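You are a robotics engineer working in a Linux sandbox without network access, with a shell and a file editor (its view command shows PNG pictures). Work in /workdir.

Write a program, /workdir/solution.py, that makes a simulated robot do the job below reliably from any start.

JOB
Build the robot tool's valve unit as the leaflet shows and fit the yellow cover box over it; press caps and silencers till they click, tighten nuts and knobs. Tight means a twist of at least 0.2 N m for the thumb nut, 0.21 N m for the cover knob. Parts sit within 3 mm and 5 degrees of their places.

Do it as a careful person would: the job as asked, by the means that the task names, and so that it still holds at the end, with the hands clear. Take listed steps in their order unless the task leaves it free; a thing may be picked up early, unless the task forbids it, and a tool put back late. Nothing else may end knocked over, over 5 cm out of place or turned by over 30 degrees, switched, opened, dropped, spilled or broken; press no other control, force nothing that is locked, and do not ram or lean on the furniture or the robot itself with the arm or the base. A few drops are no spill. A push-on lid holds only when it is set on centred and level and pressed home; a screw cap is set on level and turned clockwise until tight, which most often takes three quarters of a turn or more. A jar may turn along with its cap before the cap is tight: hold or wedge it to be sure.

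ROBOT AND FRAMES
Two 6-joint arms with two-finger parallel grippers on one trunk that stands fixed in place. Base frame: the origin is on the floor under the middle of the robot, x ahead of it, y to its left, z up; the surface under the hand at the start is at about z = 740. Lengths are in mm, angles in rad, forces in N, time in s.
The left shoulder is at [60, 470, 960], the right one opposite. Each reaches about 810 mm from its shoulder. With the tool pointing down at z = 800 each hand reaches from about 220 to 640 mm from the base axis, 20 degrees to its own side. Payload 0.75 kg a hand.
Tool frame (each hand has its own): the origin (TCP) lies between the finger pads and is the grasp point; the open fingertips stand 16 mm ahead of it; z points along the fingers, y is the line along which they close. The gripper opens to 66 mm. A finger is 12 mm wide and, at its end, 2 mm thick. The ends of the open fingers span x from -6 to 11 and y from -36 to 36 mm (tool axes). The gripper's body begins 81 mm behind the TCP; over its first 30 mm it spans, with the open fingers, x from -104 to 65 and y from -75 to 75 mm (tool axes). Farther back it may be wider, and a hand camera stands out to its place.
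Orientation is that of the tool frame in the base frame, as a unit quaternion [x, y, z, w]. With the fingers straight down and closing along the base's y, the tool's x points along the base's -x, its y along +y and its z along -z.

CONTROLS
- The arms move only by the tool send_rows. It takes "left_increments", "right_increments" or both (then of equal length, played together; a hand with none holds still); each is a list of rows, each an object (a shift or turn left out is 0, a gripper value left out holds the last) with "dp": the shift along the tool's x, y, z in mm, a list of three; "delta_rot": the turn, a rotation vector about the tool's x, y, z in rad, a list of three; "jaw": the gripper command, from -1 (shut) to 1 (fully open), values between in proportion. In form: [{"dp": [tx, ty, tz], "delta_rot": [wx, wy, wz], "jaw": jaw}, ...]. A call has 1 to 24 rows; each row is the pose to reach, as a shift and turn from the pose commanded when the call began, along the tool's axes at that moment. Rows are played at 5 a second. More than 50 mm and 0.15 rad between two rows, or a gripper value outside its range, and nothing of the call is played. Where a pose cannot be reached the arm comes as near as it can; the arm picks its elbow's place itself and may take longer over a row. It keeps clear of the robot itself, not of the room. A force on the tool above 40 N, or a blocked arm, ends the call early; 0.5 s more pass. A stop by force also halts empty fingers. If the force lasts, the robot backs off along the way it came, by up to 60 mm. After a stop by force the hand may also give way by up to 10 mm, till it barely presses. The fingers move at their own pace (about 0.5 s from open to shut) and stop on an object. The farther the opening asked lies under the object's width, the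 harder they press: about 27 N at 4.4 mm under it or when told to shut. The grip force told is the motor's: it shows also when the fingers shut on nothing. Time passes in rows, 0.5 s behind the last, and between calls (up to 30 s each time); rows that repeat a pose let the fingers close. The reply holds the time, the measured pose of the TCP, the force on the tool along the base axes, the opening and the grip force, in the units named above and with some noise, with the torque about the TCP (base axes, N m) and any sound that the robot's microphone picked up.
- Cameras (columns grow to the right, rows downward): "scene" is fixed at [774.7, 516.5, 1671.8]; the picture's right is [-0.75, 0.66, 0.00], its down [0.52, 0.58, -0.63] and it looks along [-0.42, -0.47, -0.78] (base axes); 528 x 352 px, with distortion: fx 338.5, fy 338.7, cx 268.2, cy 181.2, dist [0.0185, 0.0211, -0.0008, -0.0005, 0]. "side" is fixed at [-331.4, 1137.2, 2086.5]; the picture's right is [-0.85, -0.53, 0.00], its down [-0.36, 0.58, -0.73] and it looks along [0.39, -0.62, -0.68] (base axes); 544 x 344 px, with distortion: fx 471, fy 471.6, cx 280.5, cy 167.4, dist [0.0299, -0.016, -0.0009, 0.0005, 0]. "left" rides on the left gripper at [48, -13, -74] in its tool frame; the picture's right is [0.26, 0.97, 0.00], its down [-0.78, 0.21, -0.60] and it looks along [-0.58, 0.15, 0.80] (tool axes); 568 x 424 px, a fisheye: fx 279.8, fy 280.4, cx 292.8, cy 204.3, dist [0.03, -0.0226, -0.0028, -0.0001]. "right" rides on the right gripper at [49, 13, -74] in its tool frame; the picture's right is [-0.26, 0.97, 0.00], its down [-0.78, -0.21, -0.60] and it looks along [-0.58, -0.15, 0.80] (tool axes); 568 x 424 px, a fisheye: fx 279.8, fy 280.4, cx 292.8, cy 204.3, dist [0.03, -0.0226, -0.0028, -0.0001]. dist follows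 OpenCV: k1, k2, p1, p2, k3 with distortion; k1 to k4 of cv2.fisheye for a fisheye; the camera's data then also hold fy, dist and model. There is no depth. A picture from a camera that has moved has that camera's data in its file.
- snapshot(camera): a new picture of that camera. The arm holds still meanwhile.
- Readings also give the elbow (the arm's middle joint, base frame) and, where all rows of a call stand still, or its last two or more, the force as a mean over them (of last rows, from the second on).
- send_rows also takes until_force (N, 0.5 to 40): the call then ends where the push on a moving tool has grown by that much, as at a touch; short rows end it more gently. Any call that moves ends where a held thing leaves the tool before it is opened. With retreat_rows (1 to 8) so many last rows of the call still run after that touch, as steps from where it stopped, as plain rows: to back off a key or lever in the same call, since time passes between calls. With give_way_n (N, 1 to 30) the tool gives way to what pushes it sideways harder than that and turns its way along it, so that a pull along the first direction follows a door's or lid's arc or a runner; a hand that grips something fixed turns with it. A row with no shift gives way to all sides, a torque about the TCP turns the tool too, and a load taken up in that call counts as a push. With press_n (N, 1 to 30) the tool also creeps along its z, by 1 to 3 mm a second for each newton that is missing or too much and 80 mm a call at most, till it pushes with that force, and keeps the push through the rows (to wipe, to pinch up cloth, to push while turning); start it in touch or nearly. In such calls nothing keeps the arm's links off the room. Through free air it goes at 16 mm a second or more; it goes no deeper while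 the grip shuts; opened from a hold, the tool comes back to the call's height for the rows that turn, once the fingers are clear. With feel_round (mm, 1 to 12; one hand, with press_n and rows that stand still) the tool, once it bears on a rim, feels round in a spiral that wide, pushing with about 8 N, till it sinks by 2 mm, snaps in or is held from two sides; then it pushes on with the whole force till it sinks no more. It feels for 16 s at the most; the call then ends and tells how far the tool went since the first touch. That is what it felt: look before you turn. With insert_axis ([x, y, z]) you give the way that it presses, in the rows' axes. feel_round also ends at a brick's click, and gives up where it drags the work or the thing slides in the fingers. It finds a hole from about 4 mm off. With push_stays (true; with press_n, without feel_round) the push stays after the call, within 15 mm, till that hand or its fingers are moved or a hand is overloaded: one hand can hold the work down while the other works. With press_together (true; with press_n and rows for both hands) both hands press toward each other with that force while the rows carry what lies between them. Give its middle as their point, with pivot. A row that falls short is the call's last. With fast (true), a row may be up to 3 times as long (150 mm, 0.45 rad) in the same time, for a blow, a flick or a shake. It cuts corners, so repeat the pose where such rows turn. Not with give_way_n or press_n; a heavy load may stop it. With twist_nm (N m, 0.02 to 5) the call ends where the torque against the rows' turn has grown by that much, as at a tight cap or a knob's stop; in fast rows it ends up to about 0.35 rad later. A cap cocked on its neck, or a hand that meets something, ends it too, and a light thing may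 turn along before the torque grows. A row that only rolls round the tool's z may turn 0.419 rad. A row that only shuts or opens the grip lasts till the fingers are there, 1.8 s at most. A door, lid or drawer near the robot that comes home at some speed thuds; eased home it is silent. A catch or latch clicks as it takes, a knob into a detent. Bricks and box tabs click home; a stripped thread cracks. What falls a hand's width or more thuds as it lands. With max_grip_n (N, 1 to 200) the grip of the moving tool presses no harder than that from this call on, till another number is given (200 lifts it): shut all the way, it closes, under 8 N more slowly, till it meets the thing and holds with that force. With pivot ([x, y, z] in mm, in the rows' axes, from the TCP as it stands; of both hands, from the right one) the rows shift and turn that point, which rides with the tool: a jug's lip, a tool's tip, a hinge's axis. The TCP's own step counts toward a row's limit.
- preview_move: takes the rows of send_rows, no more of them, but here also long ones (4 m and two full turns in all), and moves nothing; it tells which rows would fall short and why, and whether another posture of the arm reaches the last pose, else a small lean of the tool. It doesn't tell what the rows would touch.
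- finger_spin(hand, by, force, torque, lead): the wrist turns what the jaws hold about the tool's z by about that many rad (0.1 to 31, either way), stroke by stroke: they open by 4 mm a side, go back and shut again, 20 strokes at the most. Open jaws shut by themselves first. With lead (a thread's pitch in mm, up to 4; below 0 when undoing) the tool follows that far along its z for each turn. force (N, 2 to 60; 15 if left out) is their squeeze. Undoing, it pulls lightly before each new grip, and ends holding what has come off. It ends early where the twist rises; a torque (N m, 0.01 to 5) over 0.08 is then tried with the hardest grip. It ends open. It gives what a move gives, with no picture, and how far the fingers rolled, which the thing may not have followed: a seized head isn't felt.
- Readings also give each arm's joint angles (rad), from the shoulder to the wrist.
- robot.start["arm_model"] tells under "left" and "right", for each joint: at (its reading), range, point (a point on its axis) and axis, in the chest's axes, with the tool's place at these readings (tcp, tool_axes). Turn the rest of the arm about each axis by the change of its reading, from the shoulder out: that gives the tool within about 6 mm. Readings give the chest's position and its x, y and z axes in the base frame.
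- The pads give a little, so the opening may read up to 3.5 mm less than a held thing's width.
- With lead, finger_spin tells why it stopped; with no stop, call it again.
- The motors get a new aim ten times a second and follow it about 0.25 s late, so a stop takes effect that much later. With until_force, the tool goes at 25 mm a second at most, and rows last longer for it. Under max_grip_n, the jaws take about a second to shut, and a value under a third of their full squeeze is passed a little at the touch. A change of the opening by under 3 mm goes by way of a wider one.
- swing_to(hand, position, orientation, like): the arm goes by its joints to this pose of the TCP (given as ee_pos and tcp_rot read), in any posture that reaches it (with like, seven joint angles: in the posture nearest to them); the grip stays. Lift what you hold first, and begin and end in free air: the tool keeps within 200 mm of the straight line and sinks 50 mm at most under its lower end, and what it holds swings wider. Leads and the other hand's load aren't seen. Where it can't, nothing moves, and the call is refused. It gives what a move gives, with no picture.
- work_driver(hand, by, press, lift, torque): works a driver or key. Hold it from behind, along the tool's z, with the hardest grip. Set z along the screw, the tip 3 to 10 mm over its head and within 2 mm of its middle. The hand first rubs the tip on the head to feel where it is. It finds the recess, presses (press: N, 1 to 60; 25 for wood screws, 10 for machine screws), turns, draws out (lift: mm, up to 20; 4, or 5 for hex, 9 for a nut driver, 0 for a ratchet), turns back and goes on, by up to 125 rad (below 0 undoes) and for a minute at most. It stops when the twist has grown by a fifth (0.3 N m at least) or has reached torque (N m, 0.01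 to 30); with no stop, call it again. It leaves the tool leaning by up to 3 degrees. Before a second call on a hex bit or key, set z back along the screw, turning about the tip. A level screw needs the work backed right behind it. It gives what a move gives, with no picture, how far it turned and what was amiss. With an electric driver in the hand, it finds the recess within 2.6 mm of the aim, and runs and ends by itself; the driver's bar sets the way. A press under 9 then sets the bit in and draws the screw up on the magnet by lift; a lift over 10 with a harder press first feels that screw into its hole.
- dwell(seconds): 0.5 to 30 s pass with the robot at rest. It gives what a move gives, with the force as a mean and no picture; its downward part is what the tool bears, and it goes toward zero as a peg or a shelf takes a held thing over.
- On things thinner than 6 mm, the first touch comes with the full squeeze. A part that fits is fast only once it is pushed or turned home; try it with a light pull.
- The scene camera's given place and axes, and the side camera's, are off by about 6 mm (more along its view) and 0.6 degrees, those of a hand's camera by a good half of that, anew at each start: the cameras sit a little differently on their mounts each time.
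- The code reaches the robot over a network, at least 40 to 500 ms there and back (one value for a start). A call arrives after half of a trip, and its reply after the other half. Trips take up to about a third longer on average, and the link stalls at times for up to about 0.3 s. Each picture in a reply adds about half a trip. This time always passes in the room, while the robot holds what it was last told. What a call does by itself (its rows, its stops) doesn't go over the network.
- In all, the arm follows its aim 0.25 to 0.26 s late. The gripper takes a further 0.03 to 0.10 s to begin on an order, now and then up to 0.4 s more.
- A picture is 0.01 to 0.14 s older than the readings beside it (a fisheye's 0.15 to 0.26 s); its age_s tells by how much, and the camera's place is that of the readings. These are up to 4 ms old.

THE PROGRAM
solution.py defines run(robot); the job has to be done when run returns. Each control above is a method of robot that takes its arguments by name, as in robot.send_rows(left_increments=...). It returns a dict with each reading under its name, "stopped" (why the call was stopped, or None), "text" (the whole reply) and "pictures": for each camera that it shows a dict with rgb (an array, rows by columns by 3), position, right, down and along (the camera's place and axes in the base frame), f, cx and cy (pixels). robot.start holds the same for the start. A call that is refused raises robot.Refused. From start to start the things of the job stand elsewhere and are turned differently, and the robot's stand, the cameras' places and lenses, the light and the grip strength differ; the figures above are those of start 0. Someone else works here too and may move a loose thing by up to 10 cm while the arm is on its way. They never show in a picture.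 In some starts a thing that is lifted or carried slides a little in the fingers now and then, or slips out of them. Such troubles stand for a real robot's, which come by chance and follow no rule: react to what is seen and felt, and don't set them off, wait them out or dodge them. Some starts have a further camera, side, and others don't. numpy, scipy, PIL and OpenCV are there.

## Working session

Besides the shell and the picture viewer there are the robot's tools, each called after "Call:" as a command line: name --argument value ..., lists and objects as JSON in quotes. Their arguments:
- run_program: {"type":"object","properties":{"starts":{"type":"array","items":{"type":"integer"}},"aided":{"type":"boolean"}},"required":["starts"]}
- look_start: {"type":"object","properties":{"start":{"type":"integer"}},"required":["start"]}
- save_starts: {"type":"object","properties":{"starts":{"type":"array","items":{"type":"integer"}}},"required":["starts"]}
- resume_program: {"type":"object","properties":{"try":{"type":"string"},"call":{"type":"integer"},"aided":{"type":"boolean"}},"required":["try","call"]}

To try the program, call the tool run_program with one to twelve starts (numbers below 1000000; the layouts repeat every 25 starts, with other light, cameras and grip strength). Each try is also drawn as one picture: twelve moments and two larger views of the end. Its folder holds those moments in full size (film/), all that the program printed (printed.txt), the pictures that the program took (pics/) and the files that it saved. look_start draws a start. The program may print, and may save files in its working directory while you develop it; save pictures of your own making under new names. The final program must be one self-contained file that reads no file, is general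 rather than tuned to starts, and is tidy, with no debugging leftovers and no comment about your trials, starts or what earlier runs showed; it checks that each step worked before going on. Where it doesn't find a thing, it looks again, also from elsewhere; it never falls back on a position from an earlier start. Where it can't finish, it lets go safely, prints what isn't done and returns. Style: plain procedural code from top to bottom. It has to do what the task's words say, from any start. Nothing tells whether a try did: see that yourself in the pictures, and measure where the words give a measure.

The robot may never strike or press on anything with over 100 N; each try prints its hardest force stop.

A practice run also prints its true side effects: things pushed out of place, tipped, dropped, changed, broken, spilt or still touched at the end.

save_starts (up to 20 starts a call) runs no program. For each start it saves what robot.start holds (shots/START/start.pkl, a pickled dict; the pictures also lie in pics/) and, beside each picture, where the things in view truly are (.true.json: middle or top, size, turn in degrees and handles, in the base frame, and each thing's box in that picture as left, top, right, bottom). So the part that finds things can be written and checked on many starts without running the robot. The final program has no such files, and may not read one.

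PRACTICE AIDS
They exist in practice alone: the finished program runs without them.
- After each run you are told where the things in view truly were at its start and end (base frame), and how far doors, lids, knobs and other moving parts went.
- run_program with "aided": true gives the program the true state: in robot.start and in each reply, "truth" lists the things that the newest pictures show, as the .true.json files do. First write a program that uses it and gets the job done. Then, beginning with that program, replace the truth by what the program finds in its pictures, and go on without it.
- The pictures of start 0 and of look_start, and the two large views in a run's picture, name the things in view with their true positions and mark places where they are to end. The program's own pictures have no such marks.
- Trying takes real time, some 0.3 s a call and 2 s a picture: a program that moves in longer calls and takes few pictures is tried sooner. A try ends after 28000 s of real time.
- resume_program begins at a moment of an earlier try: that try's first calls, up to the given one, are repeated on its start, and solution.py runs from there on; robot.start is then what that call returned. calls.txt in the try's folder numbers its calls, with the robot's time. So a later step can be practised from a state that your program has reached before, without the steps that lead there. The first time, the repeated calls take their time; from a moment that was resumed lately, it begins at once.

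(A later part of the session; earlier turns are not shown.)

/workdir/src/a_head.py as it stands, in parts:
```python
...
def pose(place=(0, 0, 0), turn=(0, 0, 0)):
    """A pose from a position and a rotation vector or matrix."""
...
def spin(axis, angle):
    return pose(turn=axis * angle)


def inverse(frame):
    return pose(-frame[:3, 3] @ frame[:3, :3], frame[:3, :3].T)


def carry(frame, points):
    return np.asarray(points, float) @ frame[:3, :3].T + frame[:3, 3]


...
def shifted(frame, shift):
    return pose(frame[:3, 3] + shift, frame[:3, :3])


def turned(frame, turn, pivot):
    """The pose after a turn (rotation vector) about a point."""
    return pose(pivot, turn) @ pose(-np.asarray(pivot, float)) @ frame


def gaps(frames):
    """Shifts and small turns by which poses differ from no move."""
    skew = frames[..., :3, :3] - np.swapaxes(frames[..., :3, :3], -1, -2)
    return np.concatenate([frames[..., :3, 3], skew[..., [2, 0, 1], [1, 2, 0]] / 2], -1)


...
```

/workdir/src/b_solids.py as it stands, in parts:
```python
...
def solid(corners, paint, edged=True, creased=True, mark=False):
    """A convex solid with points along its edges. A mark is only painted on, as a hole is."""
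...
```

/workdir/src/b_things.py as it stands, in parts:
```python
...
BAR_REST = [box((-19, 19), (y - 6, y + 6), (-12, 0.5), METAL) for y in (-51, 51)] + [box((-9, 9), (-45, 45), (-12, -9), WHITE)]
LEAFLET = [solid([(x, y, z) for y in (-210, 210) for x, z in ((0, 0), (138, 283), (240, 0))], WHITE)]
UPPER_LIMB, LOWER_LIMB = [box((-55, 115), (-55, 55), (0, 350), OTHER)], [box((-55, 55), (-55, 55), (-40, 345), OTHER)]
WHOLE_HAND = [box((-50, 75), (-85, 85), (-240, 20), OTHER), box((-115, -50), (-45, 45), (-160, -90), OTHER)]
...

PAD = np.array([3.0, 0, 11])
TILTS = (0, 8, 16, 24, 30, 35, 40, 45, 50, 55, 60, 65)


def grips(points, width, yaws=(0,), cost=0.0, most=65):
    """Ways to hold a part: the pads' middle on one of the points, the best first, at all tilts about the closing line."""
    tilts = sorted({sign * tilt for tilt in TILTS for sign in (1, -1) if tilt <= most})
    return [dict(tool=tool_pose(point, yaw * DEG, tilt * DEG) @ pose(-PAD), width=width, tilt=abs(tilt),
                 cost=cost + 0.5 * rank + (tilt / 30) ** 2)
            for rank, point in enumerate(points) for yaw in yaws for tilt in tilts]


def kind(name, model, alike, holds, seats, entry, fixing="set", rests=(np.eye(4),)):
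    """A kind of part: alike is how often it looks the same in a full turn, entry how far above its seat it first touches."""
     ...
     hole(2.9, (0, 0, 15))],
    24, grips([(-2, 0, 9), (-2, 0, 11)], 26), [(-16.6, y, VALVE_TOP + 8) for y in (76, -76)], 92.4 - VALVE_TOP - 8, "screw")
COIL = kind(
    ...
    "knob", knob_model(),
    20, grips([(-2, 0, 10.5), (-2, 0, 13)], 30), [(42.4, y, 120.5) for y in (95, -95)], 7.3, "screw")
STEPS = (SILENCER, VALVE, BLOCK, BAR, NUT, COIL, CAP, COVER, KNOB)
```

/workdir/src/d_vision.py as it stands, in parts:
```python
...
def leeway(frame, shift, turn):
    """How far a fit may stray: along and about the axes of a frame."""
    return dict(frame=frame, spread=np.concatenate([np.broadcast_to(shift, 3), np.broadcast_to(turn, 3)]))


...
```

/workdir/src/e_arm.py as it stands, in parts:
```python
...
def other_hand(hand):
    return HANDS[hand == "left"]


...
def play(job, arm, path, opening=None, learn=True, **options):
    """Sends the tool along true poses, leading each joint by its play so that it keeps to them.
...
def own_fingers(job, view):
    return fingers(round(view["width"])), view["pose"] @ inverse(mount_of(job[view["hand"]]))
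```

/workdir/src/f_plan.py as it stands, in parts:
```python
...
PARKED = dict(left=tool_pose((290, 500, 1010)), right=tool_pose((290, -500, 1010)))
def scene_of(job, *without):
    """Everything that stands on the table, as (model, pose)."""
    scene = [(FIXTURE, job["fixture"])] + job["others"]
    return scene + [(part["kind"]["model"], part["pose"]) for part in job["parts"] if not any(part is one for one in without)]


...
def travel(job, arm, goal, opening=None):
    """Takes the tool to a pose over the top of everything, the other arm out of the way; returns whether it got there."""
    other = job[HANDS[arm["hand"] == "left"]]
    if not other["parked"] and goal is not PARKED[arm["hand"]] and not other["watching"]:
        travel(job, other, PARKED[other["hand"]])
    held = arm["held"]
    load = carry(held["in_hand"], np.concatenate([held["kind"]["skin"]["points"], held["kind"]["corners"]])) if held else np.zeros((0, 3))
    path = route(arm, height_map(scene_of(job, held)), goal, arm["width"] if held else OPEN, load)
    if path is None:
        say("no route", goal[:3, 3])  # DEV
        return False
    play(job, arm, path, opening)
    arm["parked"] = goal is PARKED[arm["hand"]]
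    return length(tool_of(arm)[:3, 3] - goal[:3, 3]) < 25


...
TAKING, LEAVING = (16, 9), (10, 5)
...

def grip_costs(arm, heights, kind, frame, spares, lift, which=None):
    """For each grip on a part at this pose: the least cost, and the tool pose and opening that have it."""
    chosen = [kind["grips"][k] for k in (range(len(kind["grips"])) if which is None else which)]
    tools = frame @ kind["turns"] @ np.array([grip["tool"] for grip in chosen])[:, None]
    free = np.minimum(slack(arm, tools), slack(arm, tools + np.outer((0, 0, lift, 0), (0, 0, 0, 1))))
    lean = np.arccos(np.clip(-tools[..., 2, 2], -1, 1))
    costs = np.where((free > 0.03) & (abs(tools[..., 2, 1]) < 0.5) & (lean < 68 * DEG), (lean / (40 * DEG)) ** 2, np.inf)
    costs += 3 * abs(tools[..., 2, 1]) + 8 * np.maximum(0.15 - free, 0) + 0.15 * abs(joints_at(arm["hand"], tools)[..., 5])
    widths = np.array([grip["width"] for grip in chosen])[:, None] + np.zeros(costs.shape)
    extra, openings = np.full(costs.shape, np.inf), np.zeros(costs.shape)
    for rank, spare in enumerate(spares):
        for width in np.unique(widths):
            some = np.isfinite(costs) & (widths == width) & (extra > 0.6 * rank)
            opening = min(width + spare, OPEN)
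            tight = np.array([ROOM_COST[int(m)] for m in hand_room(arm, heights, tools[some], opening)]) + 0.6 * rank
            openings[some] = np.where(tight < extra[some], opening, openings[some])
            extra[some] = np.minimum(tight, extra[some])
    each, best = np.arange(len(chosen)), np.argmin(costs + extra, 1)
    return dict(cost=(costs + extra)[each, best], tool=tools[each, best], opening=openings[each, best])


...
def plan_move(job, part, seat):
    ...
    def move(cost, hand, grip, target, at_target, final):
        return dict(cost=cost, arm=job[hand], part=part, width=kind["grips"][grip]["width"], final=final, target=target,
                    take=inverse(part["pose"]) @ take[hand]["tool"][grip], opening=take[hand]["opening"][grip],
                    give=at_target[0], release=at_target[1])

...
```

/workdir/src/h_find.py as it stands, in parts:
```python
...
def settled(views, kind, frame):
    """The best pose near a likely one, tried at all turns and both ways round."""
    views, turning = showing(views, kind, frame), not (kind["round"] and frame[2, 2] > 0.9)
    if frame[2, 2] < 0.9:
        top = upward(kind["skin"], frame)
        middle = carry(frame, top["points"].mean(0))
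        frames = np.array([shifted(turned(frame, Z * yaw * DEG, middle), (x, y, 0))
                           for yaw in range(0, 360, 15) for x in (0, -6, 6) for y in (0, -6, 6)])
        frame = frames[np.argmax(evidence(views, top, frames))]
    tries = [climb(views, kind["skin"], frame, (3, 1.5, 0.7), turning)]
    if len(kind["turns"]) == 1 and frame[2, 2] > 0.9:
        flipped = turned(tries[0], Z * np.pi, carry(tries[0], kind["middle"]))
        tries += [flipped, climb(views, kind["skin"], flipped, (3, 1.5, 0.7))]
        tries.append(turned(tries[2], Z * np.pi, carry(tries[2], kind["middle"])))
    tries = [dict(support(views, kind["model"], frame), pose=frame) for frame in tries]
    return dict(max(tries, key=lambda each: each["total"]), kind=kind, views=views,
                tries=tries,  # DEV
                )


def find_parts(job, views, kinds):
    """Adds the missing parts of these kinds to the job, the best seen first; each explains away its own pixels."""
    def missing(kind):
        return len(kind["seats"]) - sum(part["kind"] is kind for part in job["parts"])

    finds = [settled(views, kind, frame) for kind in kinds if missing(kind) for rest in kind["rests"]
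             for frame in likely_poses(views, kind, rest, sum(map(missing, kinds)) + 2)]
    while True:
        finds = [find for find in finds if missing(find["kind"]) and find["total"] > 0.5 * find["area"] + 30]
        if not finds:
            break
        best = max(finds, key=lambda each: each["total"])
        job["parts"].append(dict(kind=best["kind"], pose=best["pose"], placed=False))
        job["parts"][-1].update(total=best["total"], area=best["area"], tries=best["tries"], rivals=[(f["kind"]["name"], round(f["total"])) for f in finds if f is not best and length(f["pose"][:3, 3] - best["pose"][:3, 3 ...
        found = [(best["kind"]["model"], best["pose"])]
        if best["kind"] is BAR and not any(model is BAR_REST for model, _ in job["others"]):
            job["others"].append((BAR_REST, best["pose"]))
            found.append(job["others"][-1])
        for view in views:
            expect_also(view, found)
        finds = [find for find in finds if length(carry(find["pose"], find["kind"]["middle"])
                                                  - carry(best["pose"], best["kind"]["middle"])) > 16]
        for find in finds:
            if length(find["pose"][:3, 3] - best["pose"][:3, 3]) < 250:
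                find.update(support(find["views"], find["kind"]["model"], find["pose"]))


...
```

```bash
cd /workdir; for s in 0 5 20; do echo "=== $s"; sed -n '/== plan clamp bar/,$p' runs/009_start$s/trace.txt | cut -c1-330 | grep -v 'picture' | head -36; done
```

```text
=== 0
== plan clamp bar left 2.5379446808474175 True 18 tilt 8.000000000815385
  #194 t=342 l [289.2 204.6 808.5] off [4.8 1.2 4. ] 0.8 deg F [ 2. -2.  4.] w 64.2 g 0.1   
part clamp bar 0.82 96 [1.29 2.86 0.03]
  #196 t=344 l [285.9 208.1 791.8] off [ 0.3  1.8 -0.7] 0.3 deg F [0. 2. 2.] w 34.2 g 0.0   
  #197 t=344 l [286.5 205.1 792.6] off [ 0.9 -1.2  0. ] 0.3 deg F [-4.  7. -2.] w 34.2 g 0.1   
  #198 t=346 l [286.1 205.9 770.4] off [ 0.5 -0.4  0.9] 0.3 deg F [ 1. -2.  5.] w 34.2 g 0.2   
  #199 t=347 l [286.3 205.9 770.1] off [0. 0. 0.] 0.0 deg F [ 3. -3.  7.] w 17.5 g 26.9 {'fingers': 0}  
  #200 t=348 l [285.7 206.  807.3] off [-0.7  0.1 -2.8] 0.5 deg F [ -0.   0. -10.] w 17.5 g 26.7   
held clamp bar 0.82 95 [-1.56  0.39 -0.16  0.15 -0.07 -0.08] [0.89 0.26 1.1  1.39 0.88 0.29]
  #202 t=354 l [355.   33.6 925. ] off [-0.8  0.7 -0.8] 0.6 deg F [-11.  16.  -4.] w 17.5 g 27.4   
  #203 t=358 l [367.1 -62.1 865. ] off [-0.5  0.5 -2.9] 0.5 deg F [-1.  1.  2.] w 17.5 g 27.0   
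  #204 t=360 l [367.7 -64.7 856.7] off [ 0.1 -2.1  2.7] 0.1 deg F [  7. -12.  -1.] w 17.5 g 27.5   
  #205 t=360 l [366.7 -63.2 849.4] off [-1.  -0.5 -4.5] 0.2 deg F [ 16. -26.   1.] w 17.5 g 27.0   
  #206 t=361 l [367.5 -62.5 849.5] off [-0.2  0.1 -4.4] 0.1 deg F [ 17. -29.  -3.] w 17.5 g 27.2   
  #207 t=362 l [367.2 -61.3 850.1] off [-0.5  1.3 -3.8] 0.5 deg F [ 1. -1. -9.] w 17.5 g 27.2   
held clamp bar 0.92 107 [-0.69 -0.02  0.18  0.08  0.29 -0.13] [0.65 0.15 0.69 1.33 0.54 0.21]
fixture 0.74 263 [ 1.3  -0.01 -0.87  0.11  0.4   0.21] [0.48 0.45 0.18 0.14 0.14 0.11]
  #209 t=363 l [368.9 -64.2 854.9] off [ 0.7 -1.   4.4] 0.4 deg F [-2.  5.  0.] w 17.5 g 27.1   
  #210 t=364 l [368.  -63.2 849.4] off [-0.2  0.  -1.1] 0.3 deg F [ 17. -28.  -3.] w 17.5 g 27.1   
  #211 t=365 l [369.4 -63.1 854.9] off [1.2 0.1 4.4] 0.4 deg F [-13.  21.  -2.] w 17.5 g 26.9   
  #212 t=366 l [368.3 -62.6 849.3] off [ 0.1  0.6 -1.3] 0.3 deg F [ 17. -29.  -4.] w 17.5 g 27.0   
  #213 t=368 l [371.  -66.9 848.2] off [ 2.9 -3.6 17.9] 2.0 deg F [  8. -12.  15.] w 17.7 g 27.2   
  #214 t=370 l [371.  -66.8 848.2] off [0. 0. 0.] 0.0 deg F [ 0.  0. 10.] w 17.5 g 26.8 {'press': 6}  
   left [ 2.9 -3.6 16.9]
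  #216 t=375 l [366.4 -65.2 841.9] off [0. 0. 0.] 0.0 deg F [ 4. -6.  3.] w 17.5 g 26.5 {'feel_round': 4, 'press': 8} stopped in row 6 (left hand): it sank and bears again, or is held from two sides; the commanded pose is now the measured one the left tool went since the first touch: [-4.6, 1.6, -6.6] | stopped in row 6 (left ha
   left [-1.7 -2.  10.6]
held clamp bar 0.93 116 [-0.94  0.09 -1.15 -0.18 -4.19 -0.31] [1.16 0.1  0.51 1.34 0.47 0.23]
fixture 0.68 231 [ 1.33 -0.07 -0.88  0.06  0.34  0.18] [0.47 0.42 0.18 0.13 0.14 0.13]
   seen [ 1.03 -0.12 12.66 -2.37  0.61 -0.02]
  #218 t=378 l [366.4 -65.3 842. ] off [0. 0. 0.] 0.0 deg F [ 3. -4.  1.] w 27.4 g 0.1 {'fingers': np.float64(28.0)}  
  #219 t=379 l [367.1 -65.3 878. ] off [ 0.6 -0.   1. ] 0.4 deg F [-8. 12. -4.] w 27.4 g 0.0   
  #221 t=385 l [ 326.   480.7 1019.7] off [-2.2  1.  -0.2] 2.0 deg F [9. 0. 3.] w 27.4 g 0.1   
  #222 t=386 l [ 286.  502. 1009.] off [-4.  2. -1.] 0.6 deg F [ 7. -0.  5.] w 27.4 g 0.1   
  #223 t=387 r [ 290.4 -499.9 1007.3] off [ 0.4  0.1 -2.7] 0.6 deg F [-7.  1. -6.] w 64.6 g 0.0   
=== 5
== plan clamp bar left 1.7052687464745964 True 18 tilt 0.00011459665254114654
  #159 t=266 l [279.6 330.  811.3] off [ 3.8 -1.   6.3] 1.5 deg F [ 2. -0.  5.] w 64.0 g 0.0   stops so far: 2, the hardest at 40 N
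part clamp bar 0.97 131 [-0.89  2.88 -0.01]
  #161 t=267 l [275.3 333.6 793. ] off [ 0.4 -0.2 -0. ] 0.3 deg F [2. 0. 6.] w 34.1 g 0.1   stops so far: 2, the hardest at 40 N
  #162 t=268 l [273.7 334.1 769.6] off [-1.3  0.3 -0.4] 0.4 deg F [-1. -0.  6.] w 34.1 g 0.1   stops so far: 2, the hardest at 40 N
  #163 t=269 l [275.  333.4 769.5] off [-0.  -0.3 -0.6] 0.3 deg F [ 2. -3. -8.] w 34.1 g 0.1   stops so far: 2, the hardest at 40 N
  #164 t=270 l [275.9 333.6 769.5] off [0. 0. 0.] 0.0 deg F [ 6. -4. -0.] w 17.4 g 29.1 {'fingers': 0}  stops so far: 2, the hardest at 40 N
  #165 t=272 l [276.7 332.8 808.8] off [ 0.8 -0.9 -0.7] 0.5 deg F [  0.  -0. -11.] w 17.4 g 28.9   stops so far: 2, the hardest at 40 N
held clamp bar 0.93 100 [-0.61 -0.3  -0.52 -0.07  0.97 -0.46] [0.68 0.14 0.6  1.35 0.43 0.12]
  #167 t=278 l [398.8 150.6 935.9] off [-1.1  0.9 -4.1] 0.6 deg F [-10.  10.  -4.] w 17.4 g 29.0   stops so far: 2, the hardest at 40 N
  #168 t=282 l [414.1  38.3 861.6] off [-0.4  0.3 -5.2] 1.0 deg F [ 1. -1.  3.] w 17.4 g 29.2   stops so far: 2, the hardest at 40 N
  #169 t=283 l [414.3  36.9 854.1] off [-0.3 -1.1  1.3] 0.2 deg F [ 5. -6.  0.] w 17.4 g 28.9   stops so far: 2, the hardest at 40 N
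  #170 t=284 l [414.6  39.2 846.9] off [ 0.1  1.2 -5.9] 0.4 deg F [  9. -12.  -2.] w 17.4 g 29.5   stops so far: 2, the hardest at 40 N
  #171 t=285 l [414.1  39.3 846.9] off [-0.4  1.3 -5.8] 0.4 deg F [-2.  2. -8.] w 17.4 g 28.6   stops so far: 2, the hardest at 40 N
  #172 t=286 l [414.1  39.2 852.2] off [-0.5  1.2 -0.5] 0.6 deg F [-2.  2. -7.] w 17.4 g 28.7   stops so far: 2, the hardest at 40 N
held clamp bar 0.95 98 [-0.74  0.18  0.86  0.11 -0.03 -0.01] [0.25 0.14 0.59 1.37 0.4  0.12]
fixture 0.76 253 [0.87 0.07 0.25 0.08 0.37 0.2 ] [0.53 0.45 0.22 0.14 0.15 0.1 ]
  #174 t=287 l [413.2  37.8 851.1] off [-1.7  0.3  0.1] 0.7 deg F [-9. 12.  0.] w 17.4 g 29.6   stops so far: 2, the hardest at 40 N
  #175 t=288 l [415.2  39.  847.7] off [ 0.4  1.5 -3.3] 0.4 deg F [ 15. -19.  -3.] w 17.4 g 28.8   stops so far: 2, the hardest at 40 N
  #176 t=289 l [416.1  37.9 852. ] off [1.3 0.5 1. ] 0.2 deg F [ 8. -9. -6.] w 17.4 g 28.8   stops so far: 2, the hardest at 40 N
  #177 t=290 l [414.5  38.  848.6] off [-0.3  0.6 -2.4] 0.3 deg F [ 18. -22.  -4.] w 17.4 g 28.8   stops so far: 2, the hardest at 40 N
  #178 t=292 l [416.1  37.1 839.5] off [ 1.3 -0.3  8.7] 0.5 deg F [ 7. -7. 13.] w 17.4 g 29.3   stops so far: 2, the hardest at 40 N
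  #179 t=294 l [416.   37.2 839.5] off [0. 0. 0.] 0.0 deg F [ 1. -1.  7.] w 17.4 g 28.8 {'press': 6}  stops so far: 2, the hardest at 40 N
   left [ 1.2 -0.2  7.7]
  #181 t=303 l [414.5  38.2 828.9] off [0. 0. 0.] 0.0 deg F [ 6. -7.  2.] w 17.4 g 29.3 {'feel_round': 4, 'press': 8} stopped in row 6 (left hand): it sank and bears again, or is held from two sides; the commanded pose is now the measured one the left tool went since the first touch: [-1.5, 0.9, -10.6] | stops so far: 2, the har
   left [-0.4  0.8 -2.9]
held clamp bar 0.88 91 [ 0.43 -0.03 -1.   -0.18 -4.63  0.1 ] [0.33 0.14 0.66 1.38 0.47 0.11]
fixture 0.60 209 [-0.47 -0.09 -0.16  0.1   0.04  0.07] [0.33 0.4  0.24 0.14 0.1  0.11]
   seen [ 0.44 -0.81  0.4  -3.77  0.18  0.19]
  #183 t=304 l [414.   39.  829.9] off [0. 0. 0.] 0.0 deg F [-10.  13.  -1.] w 27.7 g 0.2 {'fingers': np.float64(28.0)}  stops so far: 2, the hardest at 40 N
  #184 t=306 l [415.1  37.3 869.3] off [ 1.1 -1.6  4.4] 0.9 deg F [ 3. -2. -8.] w 27.7 g 0.1   stops so far: 2, the hardest at 40 N
  #186 t=312 l [ 289.9  500.7 1008.9] off [-0.1  0.7 -1.1] 2.4 deg F [7. 1. 3.] w 27.7 g 0.0   stops so far: 2, the hardest at 40 N
  #187 t=313 r [ 291.  -500.7 1009.5] off [ 1.  -0.7 -0.5] 0.5 deg F [-3.  0. -5.] w 65.9 g 0.1   stops so far: 2, the hardest at 40 N
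=== 20
== plan clamp bar left 1.6969603682735817 True 18 tilt 0.00011459665254114654
  #156 t=246 l [240.3 271.5 810.9] off [ 0.3 -1.5  5.9] 1.2 deg F [ 2. -0.  5.] w 64.0 g 0.1   
part clamp bar 0.94 92 [-0.38  2.21  0.01]
  #158 t=247 l [236.4 276.1 791.7] off [-3.2  1.  -1.3] 0.7 deg F [-1.  0.  5.] w 33.7 g 0.1   
  #159 t=248 l [240.4 274.7 792.9] off [ 0.8 -0.5 -0.1] 0.4 deg F [-1.  0. -7.] w 33.7 g 0.1   
  #160 t=249 l [238.1 276.4 769.4] off [-1.5  1.2 -0.6] 0.3 deg F [ 1. -1.  5.] w 33.7 g 0.1   
  #161 t=250 l [240.7 275.5 769.7] off [ 1.1  0.3 -0.3] 0.3 deg F [-4.  5.  4.] w 33.7 g 0.0   
  #162 t=251 l [240.9 275.  769.8] off [0. 0. 0.] 0.0 deg F [-4.  4.  1.] w 17.6 g 33.0 {'fingers': 0}  
  #163 t=253 l [240.4 275.4 807.2] off [-0.4  0.4 -2.6] 0.5 deg F [  0.  -0. -11.] w 17.6 g 32.5   
held clamp bar 0.90 93 [-0.97  0.48 -0.49  0.13  0.19  0.27] [0.74 0.15 0.69 1.38 0.49 0.12]
  #165 t=259 l [351.   83.1 939.3] off [ 0.3  2.7 -1.9] 0.5 deg F [-8. 12. -4.] w 17.6 g 32.8   
  #166 t=262 l [369.7 -13.4 864.4] off [ 0.7 -0.8 -2.7] 0.6 deg F [0. 0. 2.] w 17.6 g 32.6   
  #167 t=263 l [369.4 -12.9 852.4] off [ 0.4 -0.2 -0.7] 0.3 deg F [  6. -13.  -1.] w 17.6 g 33.2   
  #168 t=264 l [367.2 -12.9 850.2] off [-1.7 -0.3 -2.9] 0.3 deg F [  8. -15.  -2.] w 17.6 g 33.2   
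  #169 t=265 l [369.6 -11.9 852.1] off [ 0.6  0.7 -1. ] 0.5 deg F [-2.  6. -6.] w 17.6 g 33.3   
  #170 t=266 l [368.9 -10.9 849.5] off [-0.1  1.7 -3.5] 0.4 deg F [ 4. -6. -5.] w 17.5 g 33.3   
held clamp bar 0.90 100 [-0.8   0.13  0.65  0.11  0.18 -0.02] [1.58 0.13 0.62 1.41 0.58 0.13]
fixture 0.75 239 [ 2.56 -0.75 -0.83  0.33  0.82  0.54] [0.57 0.5  0.23 0.16 0.16 0.12]
  #172 t=268 l [369.2 -13.  849.6] off [-0.7  0.9 -0.8] 0.1 deg F [-12.  18.   0.] w 17.5 g 33.5   
  #173 t=268 l [370.2 -14.2 849.6] off [ 0.3 -0.3 -0.7] 0.3 deg F [-11.  20.  -1.] w 17.5 g 33.6   
  #174 t=269 l [370.5 -14.  849.5] off [ 0.6 -0.2 -0.9] 0.0 deg F [ 14. -23.  -1.] w 17.5 g 33.1   
  #175 t=270 l [370.4 -14.  849.6] off [ 0.5 -0.2 -0.8] 0.1 deg F [ 12. -21.  -2.] w 17.5 g 32.7   
  #176 t=272 l [371.9 -16.5 848. ] off [ 2.  -2.7 17.8] 1.3 deg F [ 1. -3. 19.] w 17.5 g 33.4   
  #177 t=274 l [370.9 -15.7 848.2] off [0. 0. 0.] 0.0 deg F [-9. 15.  8.] w 17.6 g 33.0 {'press': 6}  
   left [ 1.  -1.9 17.1]
  #179 t=291 l [370.7 -13.3 846.8] off [0. 0. 0.] 0.0 deg F [-10.  16.   6.] w 17.6 g 32.8 {'feel_round': 4, 'press': 8}  the left tool went since the first touch: [-0.2, 2.4, -1.4]
   left [ 0.8  0.5 15.6]
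held clamp bar 0.90 103 [-0.9   0.12 -2.24 -0.29 -0.83 -0.12] [1.03 0.14 0.65 1.41 0.51 0.12]
fixture 0.73 226 [ 2.95 -1.3  -0.4   0.1   0.77  0.2 ] [0.55 0.5  0.24 0.16 0.16 0.14]
   seen [-0.68 -3.56 18.19 -0.19 -0.33  0.02]
  #181 t=293 l [372.   -8.8 837.9] off [0. 0. 0.] 0.0 deg F [-8. 13.  0.] w 28.5 g 0.0 {'fingers': np.float64(28.0)}  
  #182 t=294 l [373.9  -8.9 875.1] off [ 1.9 -0.2  2.2] 0.8 deg F [  8. -11.  -5.] w 28.5 g 0.0   
  #184 t=300 l [ 289.9  501.8 1005.7] off [-0.1  1.8 -4.3] 1.9 deg F [7. 1. 3.] w 28.5 g 0.0   
  #185 t=301 r [ 292.6 -500.8 1011.7] off [ 2.6 -0.8  1.7] 0.4 deg F [-2. -1. -6.] w 66.2 g 0.1   
```

```bash
cd /workdir; grep -n "stopped" runs/009_start5/trace.txt | cut -c1-260 | head -5; python - <<'E'
s=open('src/b_things.py').read()
s=s.replace('''def grips(points, width, yaws=(0,), cost=0.0, most=65):''','''def grips(points, width, yaws=(0,), cost=0.0, most=65, pad=PAD):''')
s=s.replace("tilt * DEG) @ pose(-PAD), width","tilt * DEG) @ pose(-pad), width")
s=s.replace('PAD = np.array([3.0, 0, 11])\n','PAD, SCREW_PAD = np.array([3.0, 0, 11]), np.array([1.0, 0, 11])\nALL_TURNS = np.array([spin(Z, k * 15 * DEG) for k in range(24)])\n')
s=s.replace('24, grips([(-2, 0, 9), (-2, 0, 11)], 26),','24, grips([(0, 0, 9), (0, 0, 11)], 26, pad=SCREW_PAD),')
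s=s.replace('20, grips([(-2, 0, 10.5), (-2, 0, 13)], 30),','5, grips([(1, 0, 10.5), (1, 0, 13)], 29, (90, 270), pad=SCREW_PAD),')
s=s.replace('''UPPER_LIMB, LOWER''','''UNEXPLORED = [box((-260, 520), (-700, 700), (0, 152), OTHER),
              solid([(x, y, z) for y in (-350, 310) for x, z in ((215, 0), (353, 290), (540, 290), (540, 0))], OTHER)]
UPPER_LIMB, LOWER''')
open('src/b_things.py','w').write(s)

s=open('src/h_find.py').read()
s=s.replace('''not (kind["round"] and frame[2, 2] > 0.9)''','''len(kind["turns"]) < 24 or frame[2, 2] < 0.9''')
s=s.replace('''        job["parts"].append(dict(kind=best["kind"], pose=best["pose"], placed=False))''','''        job["parts"].append(dict(kind=best["kind"], pose=polished(job, best["views"][:4], best["kind"], best["pose"]), placed=False))''')
s=s.replace('''def find_parts(job, views, kinds):''','''def standing_leeway(kind, frame, shift, rise, turn):
    return leeway(pose(carry(frame, kind["middle"])), (shift, shift, rise), (0.4 * DEG, 0.4 * DEG, turn))


def polished(job, views, kind, frame):
    """A pose made finer by the edges that several views show."""
    prior = standing_leeway(kind, frame, 5, 0.1, 8 * DEG if len(kind["turns"]) < 24 or frame[2, 2] < 0.9 else 0.001)
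    weights, pull = np.diag(prior["spread"] ** -2.0), np.zeros(6)
    for view in views:
        found = fit(view, kind["model"], frame, [own_fingers(job, view)] + scene_of(job), prior, (5, 3, 2))
        if found["share"] > 0.55:
            weight = np.linalg.inv(found["doubt"] + np.diag([0.7] * 3 + [0.3 * DEG] * 3) ** 2)
            weights, pull = weights + weight, pull + weight @ gaps(inverse(prior["frame"]) @ found["pose"] @ inverse(frame) @ prior["frame"])
    change = np.linalg.solve(weights, pull)
    return shifted(turned(frame, Z * change[5], prior["frame"][:3, 3]), change[:3] * (1, 1, 0))


def find_parts(job, views, kinds):''')
s=s.replace('''        found = [(best["kind"]["model"], best["pose"])]''','''        found = [(best["kind"]["model"], job["parts"][-1]["pose"])]''').replace('append((BAR_REST, best["pose"]))','append((BAR_REST, found[0][1]))')
open('src/h_find.py','w').write(s)

s=open('src/f_plan.py').read()
s=s.replace('''    other = job[HANDS[arm["hand"] == "left"]]
    if not other["parked"] and goal is not PARKED[arm["hand"]] and not other["watching"]:
        travel(job, other, PARKED[other["hand"]])''','''    other = job[other_hand(arm["hand"])]
    if not other["parked"] and goal is not PARKED[arm["hand"]] and not other["held"]:
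        travel(job, other, PARKED[other["hand"]])''')
s=s.replace('''    play(job, arm, path, opening)
''','''    play(job, arm, path + path[-1:], opening)
''')
s=s.replace('''def grip_costs(arm, heights, kind, frame, spares, lift, which=None):''','''def grip_costs(arm, heights, kind, frame, spares, lift, which=None):''')
s=s.replace('''    tools = frame @ kind["turns"] @ np.array''','''    tools = frame @ (ALL_TURNS if kind["round"] and spares is LEAVING else kind["turns"]) @ np.array''')
s=s.replace('''give=at_target[0], release=at_target[1])''','''seat=at_target[0] @ inverse(kind["grips"][grip]["tool"]), release=at_target[1])''')
open('src/f_plan.py','w').write(s)
E
cat >> src/g_survey.py <<'E'
E
sed -n '/^def plan_move/,$p' src/f_plan.py | head -30; cat dev/t28.py
```

```text
200:  #144 t=239 l [432.2  29.7 850. ] off [ 1.8 -5.7 18.1] 2.2 deg F [0. 0. 4.] w 52.8 g 29.0  stopped in row 2 (left hand): the force on the tool passed its limit at 40 N (the readings are from after the stop); the commanded pose is now the measured one stop
209:  #151 t=246 l [429.2  41.4 821.3] off [-1.5  4.1  5.3] 0.9 deg F [ 3. -4.  2.] w 53.0 g 29.1  stopped in row 3 (left hand): the force on the tool passed its limit at 40 N (the readings are from after the stop); the commanded pose is now the measured one s
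213:  #154 t=257 l [426.5  36.2 812.3] off [0. 0. 0.] 0.0 deg F [ 1. -2.  2.] w 53.0 g 28.9 {'feel_round': 4, 'press': 8} stopped in row 6 (left hand): it sank and bears again, or is held from two sides; the commanded pose is now the measured one the left tool
250:  #181 t=303 l [414.5  38.2 828.9] off [0. 0. 0.] 0.0 deg F [ 6. -7.  2.] w 17.4 g 29.3 {'feel_round': 4, 'press': 8} stopped in row 6 (left hand): it sank and bears again, or is held from two sides; the commanded pose is now the measured one the left tool
def plan_move(job, part, seat):
    """The best next move for a part: straight to its seat, or to a spot from which a new grip gets it there."""
    kind, heights = part["kind"], height_map(scene_of(job, part))
    own = np.array([grip["cost"] for grip in kind["grips"]])
    steep = np.array([grip["tilt"] for grip in kind["grips"]]) / 30
    lift = kind["entry"] + 12
    take = {hand: grip_costs(job[hand], heights, kind, part["pose"], TAKING, 55) for hand in HANDS}
    give = {hand: grip_costs(job[hand], heights, kind, job["fixture"] @ seat, LEAVING, lift) for hand in HANDS}
    for hand in HANDS:
        give[hand]["cost"] += own + (kind["fixing"] == "screw") * 12 * np.sqrt(steep)
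        take[hand]["cost"] += 0.3 * job[hand]["parked"]

    def move(cost, hand, grip, target, at_target, final):
        return dict(cost=cost, arm=job[hand], part=part, width=kind["grips"][grip]["width"], final=final, target=target,
                    take=inverse(part["pose"]) @ take[hand]["tool"][grip], opening=take[hand]["opening"][grip],
                    seat=at_target[0] @ inverse(kind["grips"][grip]["tool"]), release=at_target[1])

    moves = []
    for hand in HANDS:
        total = take[hand]["cost"] + give[hand]["cost"]
        grip = np.argmin(total)
        moves.append(move(total[grip], hand, grip, job["fixture"] @ seat, (give[hand]["tool"][grip], give[hand]["opening"][grip]), True))
    firsts = {hand: cheapest(take[hand]["cost"] + own) for hand in HANDS}
    seconds = {hand: cheapest(give[hand]["cost"]) for hand in HANDS}
    least = min((take[hand]["cost"] + own).min() for hand in HANDS) + min(give[hand]["cost"].min() for hand in HANDS)
    for spot in free_spots(job, heights, part):
        if min(each["cost"] for each in moves) <= least + REGRIP_COST + 1:
            break
        onward = min([30.0] + [(grip_costs(job[hand], heights, kind, spot, TAKING, 55, seconds[hand])["cost"]
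                                + give[hand]["cost"][seconds[hand]]).min() for hand in HANDS if len(seconds[hand])])
exec(open('/workdir/dev/vis.py').read())
FX=pickle.load(open('tmp/layouts.pkl','rb'))
print([(k['name'],len(k['skin']['points'])) for k in STEPS],len(hand_points(30)))
for s in map(int,sys.argv[1:]):
    st=pickle.load(open(f'shots/{s}/start.pkl','rb')); F,th=FX[s]
    job=dict(fixture=pose((*F,740)),parts=truth_parts(th),**{h:new_arm(st,h) for h in HANDS})
    job['others']=[(RACK,job['fixture']@pose((93.5,300,0))),(LEAFLET,job['fixture']@pose((265,-20,0)))]+[(BAR_REST,p['pose']) for p in job['parts'] if p['kind'] is BAR]
    print('layout',s,F); out=[]; t0=time.time()
    for k in STEPS:
        for seat in k['seats']:
            c=[p for p in job['parts'] if p['kind'] is k and not p['placed']]
            if not c: job['parts'].append(dict(kind=k,pose=job['fixture']@seat,placed=True)); continue
            p=c[0]; txt=k['name'][:4]+('L' if p['pose'][2,2]<.9 else '')+':'
            for n in range(3):
                m=plan_move(job,p,seat); T=p['pose']@m['take']
                txt+=' %s%.0f>%.0f%s(%.1f)'%(m['arm']['hand'][0],angle_between(T[:3,2],-Z)/DEG,angle_between(m['give'][:3,2],-Z)/DEG,'' if m['final'] else '@%d,%d'%tuple(m['target'][:2,3]),m['cost'])
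                p['pose']=m['target']
                if m['final'] or not np.isfinite(m['cost']): break
            p.update(pose=job['fixture']@seat,placed=True); out.append(txt)
    print('  ',' | '.join(out),'%.0fs'%(time.time()-t0))
```

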